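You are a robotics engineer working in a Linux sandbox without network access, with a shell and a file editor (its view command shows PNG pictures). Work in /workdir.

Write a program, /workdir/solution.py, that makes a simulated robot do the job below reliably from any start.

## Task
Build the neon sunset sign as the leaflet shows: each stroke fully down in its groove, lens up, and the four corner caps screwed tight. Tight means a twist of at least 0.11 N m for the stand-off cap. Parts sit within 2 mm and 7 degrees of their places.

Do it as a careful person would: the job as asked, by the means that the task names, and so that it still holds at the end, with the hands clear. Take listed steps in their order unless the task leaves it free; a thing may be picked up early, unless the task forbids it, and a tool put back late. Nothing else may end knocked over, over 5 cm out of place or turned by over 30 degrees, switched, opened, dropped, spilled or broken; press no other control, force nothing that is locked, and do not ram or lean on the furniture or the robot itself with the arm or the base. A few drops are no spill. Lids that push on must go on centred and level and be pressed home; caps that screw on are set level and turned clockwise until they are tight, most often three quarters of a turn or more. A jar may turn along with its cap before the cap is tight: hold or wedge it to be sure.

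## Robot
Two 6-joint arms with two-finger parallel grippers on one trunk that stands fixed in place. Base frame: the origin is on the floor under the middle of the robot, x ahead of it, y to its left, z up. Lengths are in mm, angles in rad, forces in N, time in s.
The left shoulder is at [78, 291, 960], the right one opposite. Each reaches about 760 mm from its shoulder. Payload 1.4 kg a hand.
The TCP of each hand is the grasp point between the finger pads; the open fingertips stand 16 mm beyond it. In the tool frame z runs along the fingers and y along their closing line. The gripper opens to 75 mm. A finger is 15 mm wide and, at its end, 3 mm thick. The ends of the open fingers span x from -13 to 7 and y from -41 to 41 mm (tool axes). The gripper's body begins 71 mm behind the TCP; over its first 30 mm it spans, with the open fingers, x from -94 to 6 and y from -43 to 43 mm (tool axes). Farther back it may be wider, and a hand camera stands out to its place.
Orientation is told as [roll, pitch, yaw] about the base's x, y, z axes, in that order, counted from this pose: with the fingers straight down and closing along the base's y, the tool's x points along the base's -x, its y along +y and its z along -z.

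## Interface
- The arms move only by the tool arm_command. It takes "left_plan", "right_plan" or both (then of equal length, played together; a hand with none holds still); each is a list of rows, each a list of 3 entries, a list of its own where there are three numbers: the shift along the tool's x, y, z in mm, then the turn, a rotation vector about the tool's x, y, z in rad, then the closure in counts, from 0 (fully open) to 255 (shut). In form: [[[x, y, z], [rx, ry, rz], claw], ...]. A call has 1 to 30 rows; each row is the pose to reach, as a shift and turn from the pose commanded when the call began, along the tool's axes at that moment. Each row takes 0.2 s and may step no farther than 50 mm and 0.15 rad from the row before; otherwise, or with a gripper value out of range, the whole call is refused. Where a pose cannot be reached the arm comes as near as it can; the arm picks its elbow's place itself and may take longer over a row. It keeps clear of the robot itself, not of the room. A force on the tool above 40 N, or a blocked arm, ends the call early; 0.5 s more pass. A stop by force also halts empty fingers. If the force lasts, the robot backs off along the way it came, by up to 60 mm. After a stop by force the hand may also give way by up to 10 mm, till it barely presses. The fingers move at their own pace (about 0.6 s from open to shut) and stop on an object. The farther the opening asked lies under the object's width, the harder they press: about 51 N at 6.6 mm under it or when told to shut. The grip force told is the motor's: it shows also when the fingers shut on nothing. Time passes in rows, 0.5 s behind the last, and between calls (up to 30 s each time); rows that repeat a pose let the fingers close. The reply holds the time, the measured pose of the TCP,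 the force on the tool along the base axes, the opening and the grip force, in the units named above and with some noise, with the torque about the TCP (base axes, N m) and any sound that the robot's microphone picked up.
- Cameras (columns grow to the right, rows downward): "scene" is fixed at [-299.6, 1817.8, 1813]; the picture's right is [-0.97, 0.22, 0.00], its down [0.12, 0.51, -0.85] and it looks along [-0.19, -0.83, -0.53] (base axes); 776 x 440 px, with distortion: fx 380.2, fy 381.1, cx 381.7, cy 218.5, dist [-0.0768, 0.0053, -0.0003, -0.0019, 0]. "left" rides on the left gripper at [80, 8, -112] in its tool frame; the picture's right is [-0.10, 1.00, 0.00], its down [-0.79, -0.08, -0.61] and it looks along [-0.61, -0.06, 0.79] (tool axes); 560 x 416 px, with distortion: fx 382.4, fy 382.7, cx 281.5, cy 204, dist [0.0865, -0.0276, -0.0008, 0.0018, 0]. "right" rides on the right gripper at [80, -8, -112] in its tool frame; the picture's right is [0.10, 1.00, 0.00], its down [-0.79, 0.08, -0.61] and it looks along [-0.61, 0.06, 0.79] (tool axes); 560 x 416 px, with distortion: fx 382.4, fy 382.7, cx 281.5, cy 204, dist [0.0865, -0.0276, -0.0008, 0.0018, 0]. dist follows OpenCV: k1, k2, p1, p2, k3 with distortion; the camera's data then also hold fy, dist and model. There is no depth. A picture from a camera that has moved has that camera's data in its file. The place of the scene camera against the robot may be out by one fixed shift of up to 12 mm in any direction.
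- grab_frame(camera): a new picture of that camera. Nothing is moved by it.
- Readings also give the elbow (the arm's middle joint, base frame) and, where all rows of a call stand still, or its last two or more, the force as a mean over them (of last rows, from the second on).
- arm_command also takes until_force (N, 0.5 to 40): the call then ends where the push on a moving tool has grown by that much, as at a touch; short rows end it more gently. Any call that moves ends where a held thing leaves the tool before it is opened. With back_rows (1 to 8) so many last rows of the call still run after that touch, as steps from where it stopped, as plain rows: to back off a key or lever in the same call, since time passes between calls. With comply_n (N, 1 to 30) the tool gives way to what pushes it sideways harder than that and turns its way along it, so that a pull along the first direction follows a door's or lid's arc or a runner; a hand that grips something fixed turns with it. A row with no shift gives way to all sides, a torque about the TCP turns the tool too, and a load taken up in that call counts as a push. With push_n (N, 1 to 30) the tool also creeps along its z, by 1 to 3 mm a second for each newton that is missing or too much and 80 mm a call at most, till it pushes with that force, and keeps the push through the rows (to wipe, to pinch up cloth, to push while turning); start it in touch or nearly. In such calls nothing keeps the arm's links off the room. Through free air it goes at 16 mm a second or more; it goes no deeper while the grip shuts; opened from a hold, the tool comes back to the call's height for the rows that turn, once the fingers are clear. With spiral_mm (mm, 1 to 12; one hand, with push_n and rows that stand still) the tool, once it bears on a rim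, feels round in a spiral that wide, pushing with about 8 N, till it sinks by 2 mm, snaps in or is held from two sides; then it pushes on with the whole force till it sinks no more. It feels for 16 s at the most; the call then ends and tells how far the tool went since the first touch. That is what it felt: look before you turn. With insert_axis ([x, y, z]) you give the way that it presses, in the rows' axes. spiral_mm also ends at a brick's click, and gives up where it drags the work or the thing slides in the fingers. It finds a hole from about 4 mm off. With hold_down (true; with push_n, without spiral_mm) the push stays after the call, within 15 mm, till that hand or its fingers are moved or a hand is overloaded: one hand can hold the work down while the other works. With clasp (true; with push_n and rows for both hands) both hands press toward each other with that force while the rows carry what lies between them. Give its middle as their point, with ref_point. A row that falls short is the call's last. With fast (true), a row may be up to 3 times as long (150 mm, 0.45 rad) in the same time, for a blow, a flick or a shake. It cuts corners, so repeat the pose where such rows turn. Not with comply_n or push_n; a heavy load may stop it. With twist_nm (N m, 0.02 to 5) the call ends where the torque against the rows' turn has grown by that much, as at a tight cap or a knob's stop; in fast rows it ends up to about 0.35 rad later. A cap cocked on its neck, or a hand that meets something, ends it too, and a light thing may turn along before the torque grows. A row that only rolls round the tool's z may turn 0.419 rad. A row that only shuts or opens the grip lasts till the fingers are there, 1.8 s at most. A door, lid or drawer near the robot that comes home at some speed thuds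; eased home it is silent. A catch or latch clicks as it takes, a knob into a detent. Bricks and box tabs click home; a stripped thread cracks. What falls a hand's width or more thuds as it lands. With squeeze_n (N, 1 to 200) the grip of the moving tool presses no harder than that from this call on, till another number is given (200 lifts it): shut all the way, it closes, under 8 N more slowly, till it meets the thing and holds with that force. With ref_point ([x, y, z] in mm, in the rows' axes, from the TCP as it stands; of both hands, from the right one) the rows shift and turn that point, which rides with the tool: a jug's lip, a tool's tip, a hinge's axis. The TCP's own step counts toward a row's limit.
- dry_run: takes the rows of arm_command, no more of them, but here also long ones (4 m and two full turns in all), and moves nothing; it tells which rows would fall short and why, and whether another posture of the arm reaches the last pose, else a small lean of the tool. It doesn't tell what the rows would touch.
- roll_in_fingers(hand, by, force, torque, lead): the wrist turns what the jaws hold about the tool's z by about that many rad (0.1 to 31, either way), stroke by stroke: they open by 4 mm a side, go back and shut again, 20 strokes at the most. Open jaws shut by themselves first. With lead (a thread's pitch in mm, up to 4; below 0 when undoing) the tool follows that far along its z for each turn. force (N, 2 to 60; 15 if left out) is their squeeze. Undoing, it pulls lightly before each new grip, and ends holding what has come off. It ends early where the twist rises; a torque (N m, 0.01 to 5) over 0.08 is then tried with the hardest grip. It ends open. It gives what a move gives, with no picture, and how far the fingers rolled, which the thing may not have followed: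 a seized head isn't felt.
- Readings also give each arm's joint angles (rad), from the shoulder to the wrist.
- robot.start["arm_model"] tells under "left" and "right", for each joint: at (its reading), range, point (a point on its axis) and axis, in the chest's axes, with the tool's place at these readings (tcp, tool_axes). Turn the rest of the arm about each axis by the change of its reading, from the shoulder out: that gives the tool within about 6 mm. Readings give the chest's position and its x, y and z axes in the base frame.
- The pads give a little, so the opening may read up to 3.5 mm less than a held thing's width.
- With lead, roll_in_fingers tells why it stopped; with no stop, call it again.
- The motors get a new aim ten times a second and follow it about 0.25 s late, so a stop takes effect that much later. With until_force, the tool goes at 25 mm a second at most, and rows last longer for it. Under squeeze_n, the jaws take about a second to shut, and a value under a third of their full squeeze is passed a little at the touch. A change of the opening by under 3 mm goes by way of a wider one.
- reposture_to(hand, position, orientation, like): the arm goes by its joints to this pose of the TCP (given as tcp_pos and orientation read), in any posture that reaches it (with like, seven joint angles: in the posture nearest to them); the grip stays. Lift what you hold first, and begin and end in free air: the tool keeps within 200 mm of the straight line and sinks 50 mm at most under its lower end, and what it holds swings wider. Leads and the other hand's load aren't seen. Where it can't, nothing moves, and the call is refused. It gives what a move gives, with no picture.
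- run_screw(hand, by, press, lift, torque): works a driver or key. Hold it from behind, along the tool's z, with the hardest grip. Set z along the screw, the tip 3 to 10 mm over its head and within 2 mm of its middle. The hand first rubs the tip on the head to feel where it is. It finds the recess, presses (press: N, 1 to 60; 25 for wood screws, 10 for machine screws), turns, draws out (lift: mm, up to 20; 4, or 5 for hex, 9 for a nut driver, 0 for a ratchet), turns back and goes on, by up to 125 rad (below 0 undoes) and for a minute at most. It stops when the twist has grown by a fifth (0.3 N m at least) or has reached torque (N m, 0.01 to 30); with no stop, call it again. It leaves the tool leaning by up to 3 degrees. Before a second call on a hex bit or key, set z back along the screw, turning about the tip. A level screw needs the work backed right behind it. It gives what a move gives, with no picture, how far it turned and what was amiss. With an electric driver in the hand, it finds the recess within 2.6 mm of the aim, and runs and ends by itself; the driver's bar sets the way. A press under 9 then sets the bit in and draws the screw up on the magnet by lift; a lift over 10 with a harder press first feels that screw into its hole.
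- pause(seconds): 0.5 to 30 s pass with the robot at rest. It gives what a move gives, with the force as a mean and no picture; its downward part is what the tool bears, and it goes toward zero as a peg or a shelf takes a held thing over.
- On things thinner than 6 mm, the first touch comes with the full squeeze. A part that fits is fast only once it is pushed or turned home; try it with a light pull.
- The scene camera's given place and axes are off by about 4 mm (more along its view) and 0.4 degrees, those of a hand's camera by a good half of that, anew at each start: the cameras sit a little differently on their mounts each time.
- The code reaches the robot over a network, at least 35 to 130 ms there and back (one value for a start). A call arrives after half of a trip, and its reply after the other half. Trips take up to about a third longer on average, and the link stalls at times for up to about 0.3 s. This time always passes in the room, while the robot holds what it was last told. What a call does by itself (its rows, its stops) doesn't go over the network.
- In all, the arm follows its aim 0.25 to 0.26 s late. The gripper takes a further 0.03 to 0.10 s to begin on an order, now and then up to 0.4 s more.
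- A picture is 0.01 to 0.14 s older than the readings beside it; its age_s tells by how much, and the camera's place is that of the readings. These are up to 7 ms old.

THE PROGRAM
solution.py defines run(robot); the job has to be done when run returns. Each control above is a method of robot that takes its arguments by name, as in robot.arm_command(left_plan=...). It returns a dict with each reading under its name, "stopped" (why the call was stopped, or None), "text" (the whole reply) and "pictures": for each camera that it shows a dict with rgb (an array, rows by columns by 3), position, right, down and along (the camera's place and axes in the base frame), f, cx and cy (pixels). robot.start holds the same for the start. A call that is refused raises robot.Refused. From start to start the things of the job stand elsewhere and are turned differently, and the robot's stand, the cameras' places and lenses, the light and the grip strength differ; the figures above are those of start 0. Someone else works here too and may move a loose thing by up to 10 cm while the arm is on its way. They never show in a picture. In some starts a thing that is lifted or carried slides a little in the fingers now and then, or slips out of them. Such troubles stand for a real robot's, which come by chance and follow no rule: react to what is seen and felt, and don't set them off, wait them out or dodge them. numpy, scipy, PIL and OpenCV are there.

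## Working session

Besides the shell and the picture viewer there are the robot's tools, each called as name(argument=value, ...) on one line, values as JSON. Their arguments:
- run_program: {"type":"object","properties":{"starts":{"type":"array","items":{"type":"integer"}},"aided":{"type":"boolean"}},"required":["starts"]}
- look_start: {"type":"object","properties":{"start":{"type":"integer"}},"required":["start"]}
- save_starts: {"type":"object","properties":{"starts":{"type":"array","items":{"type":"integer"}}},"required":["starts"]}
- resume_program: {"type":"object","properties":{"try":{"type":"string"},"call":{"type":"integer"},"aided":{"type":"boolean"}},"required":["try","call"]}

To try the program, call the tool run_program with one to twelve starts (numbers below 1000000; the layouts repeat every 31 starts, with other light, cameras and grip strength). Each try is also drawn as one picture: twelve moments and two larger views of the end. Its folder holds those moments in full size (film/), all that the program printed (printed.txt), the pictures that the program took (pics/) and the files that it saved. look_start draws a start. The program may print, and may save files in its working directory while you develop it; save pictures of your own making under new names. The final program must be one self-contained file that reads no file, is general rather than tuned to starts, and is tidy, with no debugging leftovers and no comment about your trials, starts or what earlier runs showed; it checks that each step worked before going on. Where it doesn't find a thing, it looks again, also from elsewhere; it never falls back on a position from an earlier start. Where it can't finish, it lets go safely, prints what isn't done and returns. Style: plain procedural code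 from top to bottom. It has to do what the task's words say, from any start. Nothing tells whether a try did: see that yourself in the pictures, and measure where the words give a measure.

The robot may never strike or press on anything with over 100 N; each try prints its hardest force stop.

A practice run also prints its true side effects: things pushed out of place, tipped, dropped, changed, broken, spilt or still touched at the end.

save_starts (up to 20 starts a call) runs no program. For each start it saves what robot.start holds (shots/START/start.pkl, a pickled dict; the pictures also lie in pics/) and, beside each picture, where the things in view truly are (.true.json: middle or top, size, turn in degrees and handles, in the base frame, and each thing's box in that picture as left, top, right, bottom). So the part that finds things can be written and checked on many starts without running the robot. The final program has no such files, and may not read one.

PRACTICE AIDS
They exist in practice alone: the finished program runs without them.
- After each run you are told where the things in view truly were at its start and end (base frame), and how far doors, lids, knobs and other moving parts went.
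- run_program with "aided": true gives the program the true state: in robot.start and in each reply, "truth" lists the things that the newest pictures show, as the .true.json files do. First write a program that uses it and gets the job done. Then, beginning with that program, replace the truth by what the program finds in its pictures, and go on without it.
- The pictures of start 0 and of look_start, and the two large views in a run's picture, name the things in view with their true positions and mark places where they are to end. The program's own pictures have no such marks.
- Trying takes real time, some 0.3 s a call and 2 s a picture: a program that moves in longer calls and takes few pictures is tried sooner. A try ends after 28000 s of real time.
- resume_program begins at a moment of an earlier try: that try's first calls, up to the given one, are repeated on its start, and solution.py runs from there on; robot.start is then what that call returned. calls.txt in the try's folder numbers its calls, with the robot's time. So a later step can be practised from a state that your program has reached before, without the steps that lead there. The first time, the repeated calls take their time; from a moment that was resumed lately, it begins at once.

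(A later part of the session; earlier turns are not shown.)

```bash
cd /workdir/dev; cat src/p2*.py
```

```text
# ---------------------------------------------------------------- pictures

def make_view(hand, picture, joints, width):
    """A hand camera's picture with its lens and with the camera's pose by the calibration."""
    rgb = np.ascontiguousarray(picture['rgb'])
    view = {
        'hand': hand, 'joints': joints, 'width': width, 'rgb': rgb,
        'smooth': cv2.GaussianBlur(rgb.astype(np.float32), (0, 0), 0.6),
        'lens': np.array([[picture['f'], 0, picture['cx']],
                          [0, picture.get('fy', picture['f']), picture['cy']], [0, 0, 1]]),
        'dist': np.array(picture.get('dist', np.zeros(5)), float),
        'camera': true_pose(hand, joints) @ true_mount(hand),
    }
    view['free'] = free_of_hand(view)
    return view


def to_pixels(view, points):
    """The pixels of points that are given in the camera's frame."""
    depth = np.maximum(points[..., 2], 1e-3)
    x, y = points[..., 0] / depth, points[..., 1] / depth
    k1, k2, p1, p2, k3 = view['dist']
    r2 = np.minimum(x * x + y * y, 2.0)
    radial = 1 + r2 * (k1 + r2 * (k2 + r2 * k3))
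    x, y = np.clip(x, -5, 5), np.clip(y, -5, 5)
    lens = view['lens']
    return np.stack([lens[0, 0] * (x * radial + 2 * p1 * x * y + p2 * (r2 + 2 * x * x)) + lens[0, 2],
                     lens[1, 1] * (y * radial + p1 * (r2 + 2 * y * y) + 2 * p2 * x * y) + lens[1, 2]], -1)


def project(view, points, camera=None):
    return to_pixels(view, apply(inverse(view['camera'] if camera is None else camera), points))


def on_level(view, pixels, height):
    """Where the lines of sight through these pixels meet the level at this height."""
    flat = cv2.undistortPoints(np.asarray(pixels, float).reshape(-1, 1, 2), view['lens'], view['dist'])
    sight = np.c_[flat[:, 0], np.ones(len(flat))] @ view['camera'][:3, :3].T
    eye = view['camera'][:3, 3]
    return eye + sight * ((height - eye[2]) / np.minimum(sight[:, 2], -1e-3))[:, None]


def at_pixels(mask, pixels):
    """A mask's values at these pixels; False outside of the picture."""
    x, y = np.rint(pixels[..., 0]).astype(int), np.rint(pixels[..., 1]).astype(int)
    inside = (x >= 0) & (y >= 0) & (x < mask.shape[1]) & (y < mask.shape[0])
    return inside & (mask[np.clip(y, 0, mask.shape[0] - 1), np.clip(x, 0, mask.shape[1] - 1)] > 0)


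def sample(image, pixels):
    """A picture's values at a two-dimensional array of pixels."""
    pixels = pixels.astype(np.float32)
    return cv2.remap(image, pixels[..., 0], pixels[..., 1], cv2.INTER_LINEAR, borderMode=cv2.BORDER_REPLICATE)


def fill_hull(mask, pixels):
    cv2.fillConvexPoly(mask, cv2.convexHull(np.int32(np.rint(pixels * 16))), 1, shift=4)


# A finger's cross-sections from its tip back: z, front x, back x, thickness.
FINGER = np.array([[16, 5.7, -5, 3.0], [-3, 5.7, -19, 5.5], [-18, 5.7, -30, 10.5], [-45, 6, -55, 21.0],
                   [-62, 6, -80, 25.0], [-72, 6, -94, 25.0]])
BODY_ROW = 320


def finger_points(width, side):
    return np.array([[[x, side * (0.507 * width + y), z] for x in (front, back) for y in (0, thick)]
                     for z, front, back, thick in FINGER])


def free_of_hand(view):
    """The pixels that the hand itself doesn't hide."""
    hidden = np.zeros(view['rgb'].shape[:2], np.uint8)
    for side in (1, -1):
        pixels = project(view, finger_points(view['width'], side), true_mount(view['hand']))
        for near, far in zip(pixels, pixels[1:]):
            fill_hull(hidden, np.vstack([near, far]))
    hidden[BODY_ROW:] = 1
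    margin = 7 if len(ARM[view['hand']]['sights']) >= 5 else 21
    free = 1 - cv2.dilate(hidden, np.ones((margin, margin), np.uint8))
    free[:2], free[:, :2], free[:, -2:] = 0, 0, 0
    return free


def peaks(strength, offsets, reach):
    """For each row of edge strengths the offset of the best edge, and that edge's strength."""
    best = np.argmax(strength * np.exp(-0.5 * (offsets / reach) ** 2), 1)
    inner = (best > 0) & (best < len(offsets) - 1)
    best, rows = np.clip(best, 1, len(offsets) - 2), np.arange(len(best))
    before, top, after = strength[rows, best - 1], strength[rows, best], strength[rows, best + 1]
    fine = np.clip(0.5 * (before - after) / np.minimum(before - 2 * top + after, -1e-6), -1, 1)
    return offsets[best] + fine * (offsets[1] - offsets[0]), top * inner


def robust_step(jacobian, misses, scale, stiffness=0.0, pull=0.0):
    """A least-squares step that disregards outliers, and the information behind it."""
    step = np.zeros(jacobian.shape[1])
    for _ in range(5):
        weights = 1 / (1 + ((misses + jacobian @ step) / scale) ** 2)
        information = jacobian.T @ (weights[:, None] * jacobian)
        step = -np.linalg.solve(information + stiffness + 1e-6 * np.eye(len(step)),
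                                jacobian.T @ (weights * misses) + pull)
    return step, information


def edge_jacobian(view, relative, points, normals):
    """How pixels move along their normals as the points' frame shifts and turns in itself."""
    base = to_pixels(view, apply(relative, points))
    steps = np.diag([0.1] * 3 + [0.001] * 3)
    moved = [to_pixels(view, apply(relative @ pose(s[:3], s[3:]), points)) for s in steps]
    return np.stack([((m - base) * normals).sum(1) / s.sum() for m, s in zip(moved, steps)], 1)


# ---------------------------------------------------------------- the board

def board_outline(eye):
    """The board's edges that show from this place: points, outward normals, and +1 where the inside is brighter."""
    slope = ((eye[:2] - EDGE_POINTS) * EDGE_NORMALS).sum(1) / eye[2]
    empty, wall = (EDGE_OWNERS >= 0) & ~np.isin(EDGE_OWNERS, list(WORLD['filled'])), np.abs(slope) * GROOVE_DEPTH
    floor = empty & (wall < 2 * GROOVE_HALF_WIDTH - 2.5)
    # A groove has a bright floor and dark walls; of the board's rim only the far side is sharp.
    sorts = [(floor & (slope >= 0), 0, 1), (floor & (slope < 0), -GROOVE_DEPTH, 1),
             (empty & (slope < 0) & (wall > 3), 0, -1), (empty & (slope > 0) & (wall > 2 * GROOVE_HALF_WIDTH), 0, -1),
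             ((EDGE_OWNERS < 0) & (slope < 0), 0, -1)]
    points, normals, signs = (np.concatenate(column) for column in zip(*[
        (np.c_[EDGE_POINTS[chosen], np.full(chosen.sum(), z)], EDGE_NORMALS[chosen], np.full(chosen.sum(), sign))
        for chosen, z, sign in sorts]))
    return points, np.c_[normals, np.zeros(len(normals))], signs


def measure_board(view, relative, reach, free):
    """Board edges in the picture: their points, pixel normals and how far off they lie."""
    points, outward, signs = board_outline(inverse(relative)[:3, 3])
    pixels = to_pixels(view, apply(relative, points))
    tangents = to_pixels(view, apply(relative, points + np.cross(outward, [0, 0, 0.5]))) - pixels
    normals = unit(tangents[:, ::-1] * [1, -1])
    scale = ((to_pixels(view, apply(relative, points + outward)) - pixels) * normals).sum(1)
    seen = (apply(relative, points)[:, 2] > 30) & at_pixels(free, pixels) & (np.abs(scale) > 0.5)
    if seen.sum() < 5:
        return None
    points, pixels, normals = points[seen], pixels[seen], (normals * np.sign(scale)[:, None])[seen]
    offsets = np.arange(-reach - 1, reach + 1.01, 0.5)
    profile = np.sqrt(sample(view['smooth'], pixels[:, None] + normals[:, None] * offsets[:, None]).mean(2))
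    off, strength = peaks((profile[:, :-2] - profile[:, 2:]) * signs[seen, None], offsets[1:-1], reach)
    found = strength > 0.28
    return points[found], normals[found], off[found], seen.sum()


ANYWHERE = np.diag([0.002] * 3 + [100.0] * 3)


def fit_board(view, relative, reaches=(8, 5, 3, 2, 2), stiffness=None):
    """Refines the board's pose in the camera's frame by its edges and its strokes; None if unseen."""
    bare, moved, strokes = view['free'].copy(), np.zeros(6), []
    for groove in sorted(WORLD['filled'], key=lambda groove: norm((relative @ seat_of(groove))[:3, 3])):
        strokes.append((GROOVES[groove][0], seat_of(groove), bare.copy()))
        bare[silhouette(view, GROOVES[groove][0], view['camera'] @ relative @ seat_of(groove), 3) > 0] = 0
    for reach in reaches:
        edges = measure_board(view, relative, reach, bare)
        found = [(*edges, np.ones(len(edges[0])))] if edges else []
        for kind, seat, free in strokes:
            edges = measure_thing(view, kind, relative @ seat, reach + 1, free, sunk=True)
            if edges:
                # A stroke has some play in its groove, which counts for more from close by.
                play = 1 + 220 / norm(apply(relative @ seat, edges[0][::2]))
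                found.append((apply(seat, edges[0][::2]), edges[1][::2], edges[2][::2], edges[3] / 2, play))
        if sum(len(edges[0]) for edges in found) < 15:
            return None
        points, normals, off, play = (np.concatenate([edges[k] for edges in found]) for k in (0, 1, 2, 4))
        jacobian, off = edge_jacobian(view, relative, points, normals) / play[:, None], off / play
        step, information = robust_step(jacobian, -off, max(reach / 5, 0.6), ANYWHERE if stiffness is None else stiffness,
                                        0 if stiffness is None else stiffness @ moved)
        relative, moved = relative @ pose(step[:3], step[3:]), moved + step
    hits = int((np.abs(jacobian @ step - off) < 0.8).sum())
    return {'relative': relative, 'information': information, 'hits': hits,
            'share': hits / sum(edges[3] for edges in found)}


def groove_template(yaw):
    image = np.zeros((140, 140), np.float32)
    for groove, (kind, *_) in enumerate(GROOVES):
        line = apply(pose(turn=(0, 0, yaw)) @ seat_of(groove), MESHES[kind][:, 5])[:, :2]
        cv2.polylines(image, [np.int32((line + 210) / 3 * 8)], False, 1, 2, shift=3)
    image = cv2.GaussianBlur(image, (0, 0), 1.2)
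    return image - cv2.GaussianBlur(image, (0, 0), 4)


def search_board(view, middle, span, yaws):
    """Looks for the grooves' pattern within span of a place, at these yaws."""
    run = np.arange(-span - 210, span + 210, 3.0)
    x, y = np.meshgrid(middle[0] + run, middle[1] + run)
    begun = bool(WORLD['filled'])
    pixels = project(view, np.dstack([x, y, np.full_like(x, BOARD_Z + 3 * begun)]))
    above = (np.max if begun else np.min)(sample(view['smooth'], pixels), 2)
    ground = cv2.morphologyEx(above, cv2.MORPH_OPEN, np.ones((6 + 2 * begun,) * 2, np.uint8))
    ridges = np.clip((above - ground) / (ground + 10), 0, 0.8) * at_pixels(view['free'], pixels)
    guesses = []
    for yaw in yaws:
        _, score, _, (col, row) = cv2.minMaxLoc(
            cv2.matchTemplate(ridges.astype(np.float32), groove_template(yaw), cv2.TM_CCORR))
        guesses.append((score, x[0, col] + 210, y[row, 0] + 210, yaw))
    fits = [fit_board(view, inverse(view['camera']) @ flat_pose(x, y, BOARD_Z, yaw), (12, 10, 8, 6, 4, 3, 2, 2))
            for _, x, y, yaw in sorted(guesses, reverse=True)[:6]]
    return max(filter(sound_fit, fits), key=lambda fit: fit['hits'], default=None)


def sound_fit(fit):
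    return fit is not None and fit['hits'] >= 60 and fit['share'] > 0.5


# ---------------------------------------------------------------- calibration

def record_board(view, fit):
    """Keeps a sight of the board for the calibration."""
    middle = apply(inverse(fit['relative']) @ inverse(MOUNT[view['hand']]), TIP)
    carry = np.eye(6)
    carry[:3, 3:] = -np.cross(np.eye(3), middle)
    spread = (carry @ np.linalg.inv(fit['information'] / 0.5 ** 2 + 1e-6 * np.eye(6)) @ carry.T
              + np.diag([0.6 ** 2] * 3 + [0.002 ** 2] * 3))
    ARM[view['hand']]['sights'].append({'joints': view['joints'], 'relative': fit['relative'] @ pose(middle),
                                        'middle': middle, 'whiten': np.linalg.inv(np.linalg.cholesky(spread))})


def stacked(records):
    return {key: np.array([record[key] for record in records]) for key in records[0]} if records else None


def softened(misses, scale):
    return (misses / (1 + (misses ** 2).sum(1, keepdims=True) / scale) ** 0.25).ravel()


def calibrate(marks=()):
    """Fits both arms' errors and the board's place to the sights of the board and of loose things."""
    count = len(ERROR_SPREAD)
    sights = {hand: stacked(ARM[hand]['sights']) for hand in HANDS}
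    marks = {hand: stacked([mark for mark in marks if mark['hand'] == hand]) for hand in HANDS}

    def misses(x):
        from_board = inverse(flat_pose(x[-3], x[-2], BOARD_Z, x[-1] / 200))
        out, places, things = [x[:-3]], [], []
        for hand, errors in zip(HANDS, x[:-3].reshape(2, count) * ERROR_SPREAD):
            mount = true_mount(hand, errors)
            if sights[hand]:
                gap = from_board @ true_pose(hand, sights[hand]['joints'], errors) @ mount @ sights[hand]['relative']
                miss = np.c_[gap[:, :3, 3] - sights[hand]['middle'], Rotation.from_matrix(gap[:, :3, :3]).as_rotvec()]
                out.append(softened(np.einsum('nij,nj->ni', sights[hand]['whiten'], miss), 40))
            if marks[hand]:
                cameras = true_pose(hand, marks[hand]['joints'], errors) @ mount
                eyes, lines = cameras[:, :3, 3], np.einsum('nij,nj->ni', cameras[:, :3, :3], marks[hand]['line'])
                places += list(eyes + lines * ((marks[hand]['height'] - eyes[:, 2]) / lines[:, 2])[:, None])
                things += list(marks[hand]['thing'])
        if places:
            same = np.equal.outer(things, things)
            out.append(softened((places - same @ places / same.sum(1)[:, None])[:, :2] / 1.2, 6))
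        return np.concatenate(out)

    board = WORLD['board']
    start = np.r_[ARM['left']['errors'] / ERROR_SPREAD, ARM['right']['errors'] / ERROR_SPREAD,
                  board[:2, 3], 200 * yaw_of(board)]
    x = least_squares(misses, start, max_nfev=8).x
    for hand, errors in zip(HANDS, x[:-3].reshape(2, count) * ERROR_SPREAD):
        ARM[hand]['errors'] = errors
    WORLD['board'] = flat_pose(x[-3], x[-2], BOARD_Z, x[-1] / 200)
    WORLD['misses'] = misses(x)  #DBG
```

```bash
cd /workdir/dev; cat src/p3*.py; cat src/p4*.py
```

```text
# ---------------------------------------------------------------- colours

COLOUR_OF = {'sun': 'orange', 'ray': 'yellow', 'hull': 'red', 'mainsail': 'white', 'jib': 'pink',
             'long wave': 'blue', 'short wave': 'green', 'gull': 'white', 'cap': 'white', 'fallen ray': 'yellow'}

# Each colour's log ratios of red to green and of green to blue, less those of the table's wood.
HUES = [('wood', 0, 0), ('wood', 0.05, 0.1), ('yellow', 0.02, 0.65), ('yellow', 0.07, 1.3),
        ('orange', 0.45, 0.45), ('orange', 0.62, 0.85), ('red', 0.85, -0.2), ('red', 1.1, -0.08),
        ('pink', 0.45, -0.58), ('pink', 0.62, -0.58), ('blue', -0.62, -0.74), ('blue', -0.82, -0.82),
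        ('green', -0.85, 0.06), ('green', -1.08, 0.18), ('white', -0.16, -0.26),
        ('other', -0.27, -0.62), ('other', -1.3, -0.4)]
COLOURS = sorted({name for name, *_ in HUES})


def hue_table():
    a, b = np.meshgrid(np.arange(-100, 101) / 50, np.arange(-100, 101) / 50, indexing='ij')
    nearest = np.argmin([np.hypot(a - hue_a, b - hue_b) for _, hue_a, hue_b in HUES], 0)
    return np.array([COLOURS.index(name) for name, *_ in HUES], np.uint8)[nearest]


HUE_TABLE = hue_table()


def log_ratios(image):
    logs = np.log(image + 2)
    return logs[..., 0] - logs[..., 1], logs[..., 1] - logs[..., 2]


def learn_wood(hand, rgb):
    """Takes the table's colour, as this hand's camera shows it, from a picture with enough of it."""
    image = cv2.blur(rgb.astype(np.float32), (3, 3))
    a, b = log_ratios(image)
    wood = (image[..., 1] > 70) & (a > 0.05) & (a < 0.35) & (b > 0.2) & (b < 0.55)
    if wood.mean() > 0.2:
        ARM[hand]['wood'] = np.median(image[wood], 0)


def colour_mask(view, colour):
    if 'colours' not in view:
        wood = ARM[view['hand']]['wood']
        a, b = (np.clip(np.rint((ratio - own) * 50), -100, 100).astype(int) + 100
                for ratio, own in zip(log_ratios(view['smooth']), log_ratios(wood)))
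        bright = view['smooth'].max(2) > 0.3 * wood.max()
        view['colours'] = np.where(bright, HUE_TABLE[a, b], COLOURS.index('other'))
    return np.uint8(view['colours'] == COLOURS.index(colour))


# ---------------------------------------------------------------- outlines

def stroke_creases(mesh):
    """Points on a stroke's mesh edges, their directions, and the normals of the faces beside them."""
    around = np.roll(mesh, -1, 1) - mesh
    along = np.diff(mesh, axis=0)
    faces = unit(np.cross(around[:-1], along))
    creases = [np.dstack([mesh[:-1] + along / 2, unit(along), faces, np.roll(faces, 1, 1)]).reshape(-1, 12)]
    for end, outward in ((0, -unit(along[0].mean(0))), (-1, unit(along[-1].mean(0)))):
        for corner, edge, face in zip(mesh[end], around[end], faces[end]):
            count = max(1, round(norm(edge) / 1.6))
            creases += [np.r_[corner + edge * (k + 0.5) / count, unit(edge), face, outward] for k in range(count)]
    return np.vstack(creases).reshape(-1, 4, 3)


def cap_creases():
    """The rim of a cap's bright top, in the form of a stroke's creases."""
    angles = np.linspace(0, 2 * math.pi, 40, endpoint=False)
    out = np.c_[np.cos(angles), np.sin(angles), np.zeros(40)]
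    up = np.tile([0, 0, 1.0], (40, 1))
    return np.stack([CAP_TOP_RADIUS * out + CAP_HEIGHT * up, np.cross(up, out),
                     up + 0.01 * out, 0.01 * out - up], 1)


CREASES = {kind: stroke_creases(mesh) for kind, mesh in MESHES.items() if kind != 'cap'}
CREASES['cap'] = cap_creases()
SUNK_CREASES = {kind: stroke_creases(stroke_mesh(kind, SUNK_PROFILE)) for kind in LINES}


def silhouette(view, kind, T, margin=0):
    """The pixels that a thing covers at the pose T."""
    mask = np.zeros(view['free'].shape, np.uint8)
    points = apply(inverse(view['camera']) @ T, MESHES[kind])
    pixels = to_pixels(view, points)
    if points[..., 2].min() > 20 and at_pixels(view['free'], pixels).any():
        for near, far in zip(pixels, pixels[1:]):
            fill_hull(mask, np.vstack([near, far]))
    return cv2.dilate(mask, np.ones((2 * margin + 1,) * 2, np.uint8)) if margin else mask


def measure_thing(view, kind, relative, reach, free, sunk=False):
    """A thing's outline in the picture: its points, pixel normals and how far off they lie."""
    points, directions, one, other = (SUNK_CREASES if sunk else CREASES)[kind].transpose(1, 0, 2)
    sight = inverse(relative)[:3, 3] - points
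    pixels = to_pixels(view, apply(relative, points))
    seen = (((one * sight).sum(1) > 0) != ((other * sight).sum(1) > 0)) & at_pixels(free, pixels)
    if seen.sum() < 8:
        return None
    points, pixels, outward = points[seen], pixels[seen], unit(one + other)[seen]
    tangents = to_pixels(view, apply(relative, points + 0.5 * directions[seen])) - pixels
    normals = unit(tangents[:, ::-1] * [1, -1])
    normals *= np.sign(((to_pixels(view, apply(relative, points + 0.5 * outward)) - pixels) * normals).sum(1))[:, None]
    offsets = np.arange(-reach - 3, reach + 3.01, 0.5)
    places = pixels[:, None] + normals[:, None] * offsets[:, None]
    profile = sample(view['smooth'], places)
    own = sample(colour_mask(view, COLOUR_OF[kind]).astype(np.float32), places)
    change, inside = profile[:, 5:-3] - profile[:, 3:-5], unit(profile[:, :-8])
    # A change of shade counts for less than a change of hue.
    shade = (change * inside).sum(2) * (0.2 if COLOUR_OF[kind] == 'white' else 0.9) ** 0.5
    strength = np.sqrt(np.maximum((change ** 2).sum(2) - shade ** 2, 0))
    if kind == 'cap':
        bluish = profile[..., 2] - 0.4 * profile[..., 0]
        strength = np.maximum(bluish[:, 3:-5] - bluish[:, 5:-3], 0) * (0.1 + own[:, :-8])
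    else:
        strength *= cv2.blur(np.clip(own[:, :-8] - own[:, 8:], 0, 1), (3, 1))
    off, strength = peaks(strength, offsets[4:-4], reach)
    found = (strength > 3) & at_pixels(free, pixels + normals * off[:, None])
    return points[found], normals[found], off[found], seen.sum()


def stiffness_about(T, frame, spread):
    """How firmly the pose T is believed in, from its spread along and about another frame's axes."""
    relative = inverse(frame) @ T
    carry = np.zeros((6, 6))
    carry[:3, :3] = carry[3:, 3:] = relative[:3, :3]
    carry[:3, 3:] = np.cross(np.eye(3), relative[:3, 3]) @ relative[:3, :3]
    return carry.T @ np.diag(1 / np.square(spread)) @ carry


LYING_FLAT = np.diag(1 / np.square([30, 30, 0.05, 0.002, 0.002, 1.0]))


def fit_thing(view, kind, T, stiffness=LYING_FLAT, reaches=(6, 4, 3, 2), free=None, sunk=False):
    """Refines a thing's pose by its outline; None where it isn't seen."""
    free = view['free'] if free is None else free
    relative, moved = inverse(view['camera']) @ T, np.zeros(6)
    for reach in reaches:
        edges = measure_thing(view, kind, relative, reach, free, sunk)
        if edges is None or len(edges[0]) < 8:
            return None
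        points, normals, off, tried = edges
        jacobian = edge_jacobian(view, relative, points, normals)
        step, information = robust_step(jacobian, -off, reach / 3, stiffness, stiffness @ moved)
        relative, moved = relative @ pose(step[:3], step[3:]), moved + step
    misses = np.minimum(np.abs(jacobian @ step - off), 1.5)
    hits = int((misses < 1.0).sum())
    return {'kind': kind, 'pose': view['camera'] @ relative, 'hits': hits, 'share': hits / tried,
            'miss': (misses.sum() + 1.5 * (tried - len(misses))) / tried}


def overlap(view, kind, T, free=None):
    """How well a thing's silhouette and the patch of its colour agree, and how much of it is in sight."""
    free = view['free'] if free is None else free
    if kind == 'cap':
        whole = np.zeros(free.shape, np.uint8)
        fill_hull(whole, project(view, apply(T, CREASES['cap'][:, 0])))
    else:
        whole = silhouette(view, kind, T)
    own = colour_mask(view, COLOUR_OF[kind]) & free
    near = own & cv2.dilate(whole, np.ones((13, 13), np.uint8))
    return ((whole & own).sum() / max(((whole & free) | near).sum(), 1), (whole & free).sum() / max(whole.sum(), 1))


def fallen_fit(view, T, stiffness=LYING_FLAT):
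    """The best fit of a ray that lies on its side about the pose T, or None."""
    fits = filter(None, [fit_thing(view, 'fallen ray', T @ flat_pose(0, aside, 0, yaw), stiffness, (10, 7, 5, 3, 2))
                         for aside in (-5, 0, 5) for yaw in (0, math.pi)])
    return min(fits, key=lambda fit: fit['miss'], default=None)


# ---------------------------------------------------------------- finding loose things

CELL = 1.5


def flat_guesses(view, kind, middle, level):
    """The likeliest upright poses of a stroke whose colour shows round this place."""
    run = np.arange(-66, 67) * CELL
    x, y = np.meshgrid(middle[0] + run, middle[1] + run)
    pixels = project(view, np.dstack([x, y, np.full_like(x, level + 8)]))
    votes = at_pixels(view['free'], pixels) * (2.0 * at_pixels(colour_mask(view, COLOUR_OF[kind]), pixels) - 1)
    eye = view['camera'][:3, 3]
    parallax = (middle[:2] - eye[:2]) / (eye[2] - level - 8)
    half = min(52, int((norm(MESHES[kind][..., :2]).max() + 8 * norm(parallax)) / CELL) + 3)
    guesses = []
    for yaw in np.radians(np.arange(0, 180 if kind in REVERSIBLE else 360, 8)):
        line = apply(pose(turn=(0, 0, yaw)), MESHES[kind][:, 5])[:, :2]
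        template = np.zeros((2 * half + 1,) * 2, np.float32)
        cv2.polylines(template, [np.int32(((line + parallax * z) / CELL + half) * 8) for z in (-6, -2, 1, 4)],
                      False, 1, 4, shift=3)
        _, score, _, (col, row) = cv2.minMaxLoc(cv2.matchTemplate(np.float32(votes), template, cv2.TM_CCORR))
        guesses.append((score / template.sum(), score, x[0, col + half], y[row + half, 0], yaw))
    guesses.sort(key=lambda guess: -guess[1])
    best = guesses[:1] + [guess for guess in guesses if abs(wrap(guess[4] - guesses[0][4])) > 0.3][:1]
    return [flat_pose(x, y, level, yaw) for share, _, x, y, yaw in best if share > 0.2]


def patches(view, colour, level):
    """The middles and lengths, on a level, of the patches of a colour that are of a part's size."""
    mask = cv2.morphologyEx(colour_mask(view, colour) & view['free'], cv2.MORPH_OPEN, np.ones((3, 3), np.uint8))
    count, labels, stats, _ = cv2.connectedComponentsWithStats(mask)
    found = []
    for label in np.nonzero(stats[1:, cv2.CC_STAT_AREA] >= 30)[0] + 1:
        points = on_level(view, np.argwhere(labels == label)[::3, ::-1], level + 8)
        middle, length = points.mean(0), np.ptp(points, axis=0).max()
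        sight = middle - view['camera'][:3, 3]
        if 8 < length < 150 and norm(sight) < 600 and norm(sight[:2]) < -1.7 * sight[2]:
            found.append((middle, length))
    return found


def find_things(view, kinds, level=TABLE_Z, where=lambda place: True):
    """The things of these kinds that stand upright on a level in this view."""
    found = []
    for colour in sorted({COLOUR_OF[kind] for kind in kinds}):
        for middle, length in patches(view, colour, level):
            fits = []
            for kind in kinds:
                if COLOUR_OF[kind] != colour or not where(middle) or kind == 'cap' and length > 40:
                    continue
                if kind == 'cap':
                    top = on_level(view, project(view, middle), level + CAP_HEIGHT)[0]
                    fits.append(fit_thing(view, kind, flat_pose(top[0], top[1], level, 0)))
                elif kind == 'fallen ray':
                    fits += [fallen_fit(view, guess) for guess in flat_guesses(view, 'ray', middle, level)]
                else:
                    fits += [fit_thing(view, kind, guess) for guess in flat_guesses(view, kind, middle, level)]
            fits = [fit for fit in fits if fit]
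            for fit in fits:
                fit['match'], fit['sight'] = overlap(view, fit['kind'], fit['pose'])
                fit['score'] = fit['match'] * fit['share'] * fit['sight'] ** 0.3
            best = max(fits, key=lambda fit: fit['score'], default=None)
            if best and best['score'] > 0.25:
                found.append(best)
    return found

# ---------------------------------------------------------------- moving

SHUT = 255


def claw_for(width):
    return int(np.clip(round(SHUT * (1 - width / FULL_OPENING)), 0, SHUT))


def take_readings(reply):
    for hand in HANDS:
        T = pose(reply[hand + '_tcp_pos'])
        T[:3, :3] = Rotation.from_euler('xyz', reply[hand + '_orientation']).as_matrix() @ FINGERS_DOWN
        ARM[hand].update(read=T, joints=backward(hand, T), width=reply[hand + '_width'])
    WORLD['time'] = reply['t']  #DBG
    WORLD['reply'] = {k: v for k, v in reply.items() if k not in ('pictures', 'truth')}  #DBG


def tool(hand):
    """Where the TCP is."""
    return true_pose(hand, ARM[hand]['joints'])


def aim(hand):
    """Where the TCP was last told to be."""
    return true_pose(hand, backward(hand, ARM[hand]['aim']))


def within_a_row(A, B):
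    step = inverse(A) @ B
    return max(norm(step[:3, 3]) / 48, norm(turn_of(step)) / 0.14)


def drive(hand, path, claw=None, **options):
    """Plays a list of true poses; True where it ran to its end."""
    arm = ARM[hand]
    arm['claw'] = arm['claw'] if claw is None else claw
    aims, rows = [arm['aim']] + list(forward(hand, readings_for(hand, np.array(path)))), []
    for A, B in zip(aims, aims[1:]):
        count = max(1, math.ceil(within_a_row(A, B) / (3 if options.get('fast') else 1)))
        rows += [blend(A, B, (i + 1) / count) for i in range(count)]
    while rows:
        steps = [inverse(arm['aim']) @ T for T in rows[:30]]
        count = next((i for i, step in enumerate(steps) if norm(turn_of(step)) > 2.7), len(steps))
        plan = [[step[:3, 3].tolist(), turn_of(step).tolist(), arm['claw']] for step in steps[:count]]
        arm['aim'], rows = rows[count - 1], rows[count:]
        reply = WORLD['robot'].arm_command(**{hand + '_plan': plan}, **options)
        take_readings(reply)
        trace('drive', reply, plan)  #DBG
        if reply['stopped'] or 'out of reach' in reply['text']:
            log('STOPPED', reply['stopped'])  #DBG
            arm.update(aim=arm['read'], adrift=True)
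            return False
    return True


def anchor(hand):
    """After a stop the arm's own aim isn't known; in free air this sets it anew."""
    arm, robot = ARM[hand], WORLD['robot']
    if arm['adrift']:
        angles = Rotation.from_matrix(arm['aim'][:3, :3] @ FINGERS_DOWN).as_euler('xyz')
        try:
            reply = robot.reposture_to(hand=hand, position=arm['aim'][:3, 3].tolist(), orientation=angles.tolist(),
                                       like=np.insert(arm['joints'], 2, 0).tolist())
        except robot.Refused:
            log('REFUSED anchor')  #DBG
            return
        take_readings(reply)
        trace('anchor', reply, None)  #DBG
        arm['adrift'] = False


def set_grip(hand, width, **options):
    return drive(hand, [aim(hand)], claw_for(width), **options)


def unload(hand):
    """Takes the push off the tool, so that it doesn't jump when it lets go."""
    drive(hand, [blend(aim(hand), tool(hand), 0.6), tool(hand), tool(hand)])


def rise(hand, height):
    return drive(hand, [within_reach(hand, raised(tool(hand), share * height + 4)) for share in (0.3, 1)])


def lag_of(hand):
    """How far the joints' aims lie beyond the joints."""
    return backward(hand, ARM[hand]['aim']) - ARM[hand]['joints']


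def pushing(hand, T, point, force, lag):
    """The aim at which the soft arm, with its tool held at the pose T, pushes with a force at a point."""
    joints = readings_for(hand, T)
    local = inverse(true_pose(hand, joints)) @ [*point, 1]
    levers = (true_pose(hand, joints + 0.001 * np.eye(6)) @ local)[:, :3] - point
    joints = joints + lag + levers @ force / JOINT_STIFFNESS
    return true_pose(hand, np.clip(joints, JOINT_LOW + 0.01, JOINT_HIGH - 0.01))


def miss_of(hand, goal):
    """How far the fingertips are from their place at the goal, and the turn that is left."""
    now = tool(hand)
    return apply(goal, TIP) - apply(now, TIP), turn_of(goal @ inverse(now))


def settle(hand, goal, level, height, turn=0.02, tries=6):
    """Creeps up to a pose until it is within these distances of it, sideways and in height."""
    for attempt in range(tries + 1):
        shift, twist = miss_of(hand, goal)
        log('  settle', shift, np.degrees(twist))  #DBG
        beside = norm(shift[:2]) > level or norm(twist) > turn
        if attempt == tries or not beside and abs(shift[2]) < height:
            return not beside and abs(shift[2]) < height
        # Small corrections to the side would upset the height, through the joints' friction.
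        end = goal if beside or norm(shift) > 8 else raised(tool(hand), shift[2])
        start, end = aim(hand), pushing(hand, end, end[:3, 3], np.zeros(3), lag_of(hand))
        shares = (0.35, 0.62, 0.82, 0.94, 1) if norm(shift) > 8 else (0.5, 0.85, 1)
        if not drive(hand, [blend(start, end, share) for share in shares]):
            return False


def look(hand):
    """A new view from this hand's camera."""
    reply = WORLD['robot'].grab_frame(camera=hand)
    view = make_view(hand, reply['pictures'][hand], ARM[hand]['joints'], ARM[hand]['width'])
    WORLD['truth'] = reply.get('truth')  #DBG
    keep_view(view, reply['pictures'][hand])  #DBG
    return view


def swing(hand, start, end):
    """Poses along the joints' own way from start to end, nowhere lower than the straight line."""
    first, last = readings_for(hand, start), readings_for(hand, end)
    fine = true_pose(hand, first + np.linspace(0, 1, 11)[:, None] * (last - first))
    count = math.ceil(10.5 * max(within_a_row(A, B) for A, B in zip(fine, fine[1:])) + 1e-6)
    shares = np.linspace(0, 1, count + 1)[1:]
    path = true_pose(hand, first + shares[:, None] * (last - first))
    path[:, 2, 3] = np.maximum(path[:, 2, 3], start[2, 3] + shares * (end[2, 3] - start[2, 3]))
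    return list(path)
```

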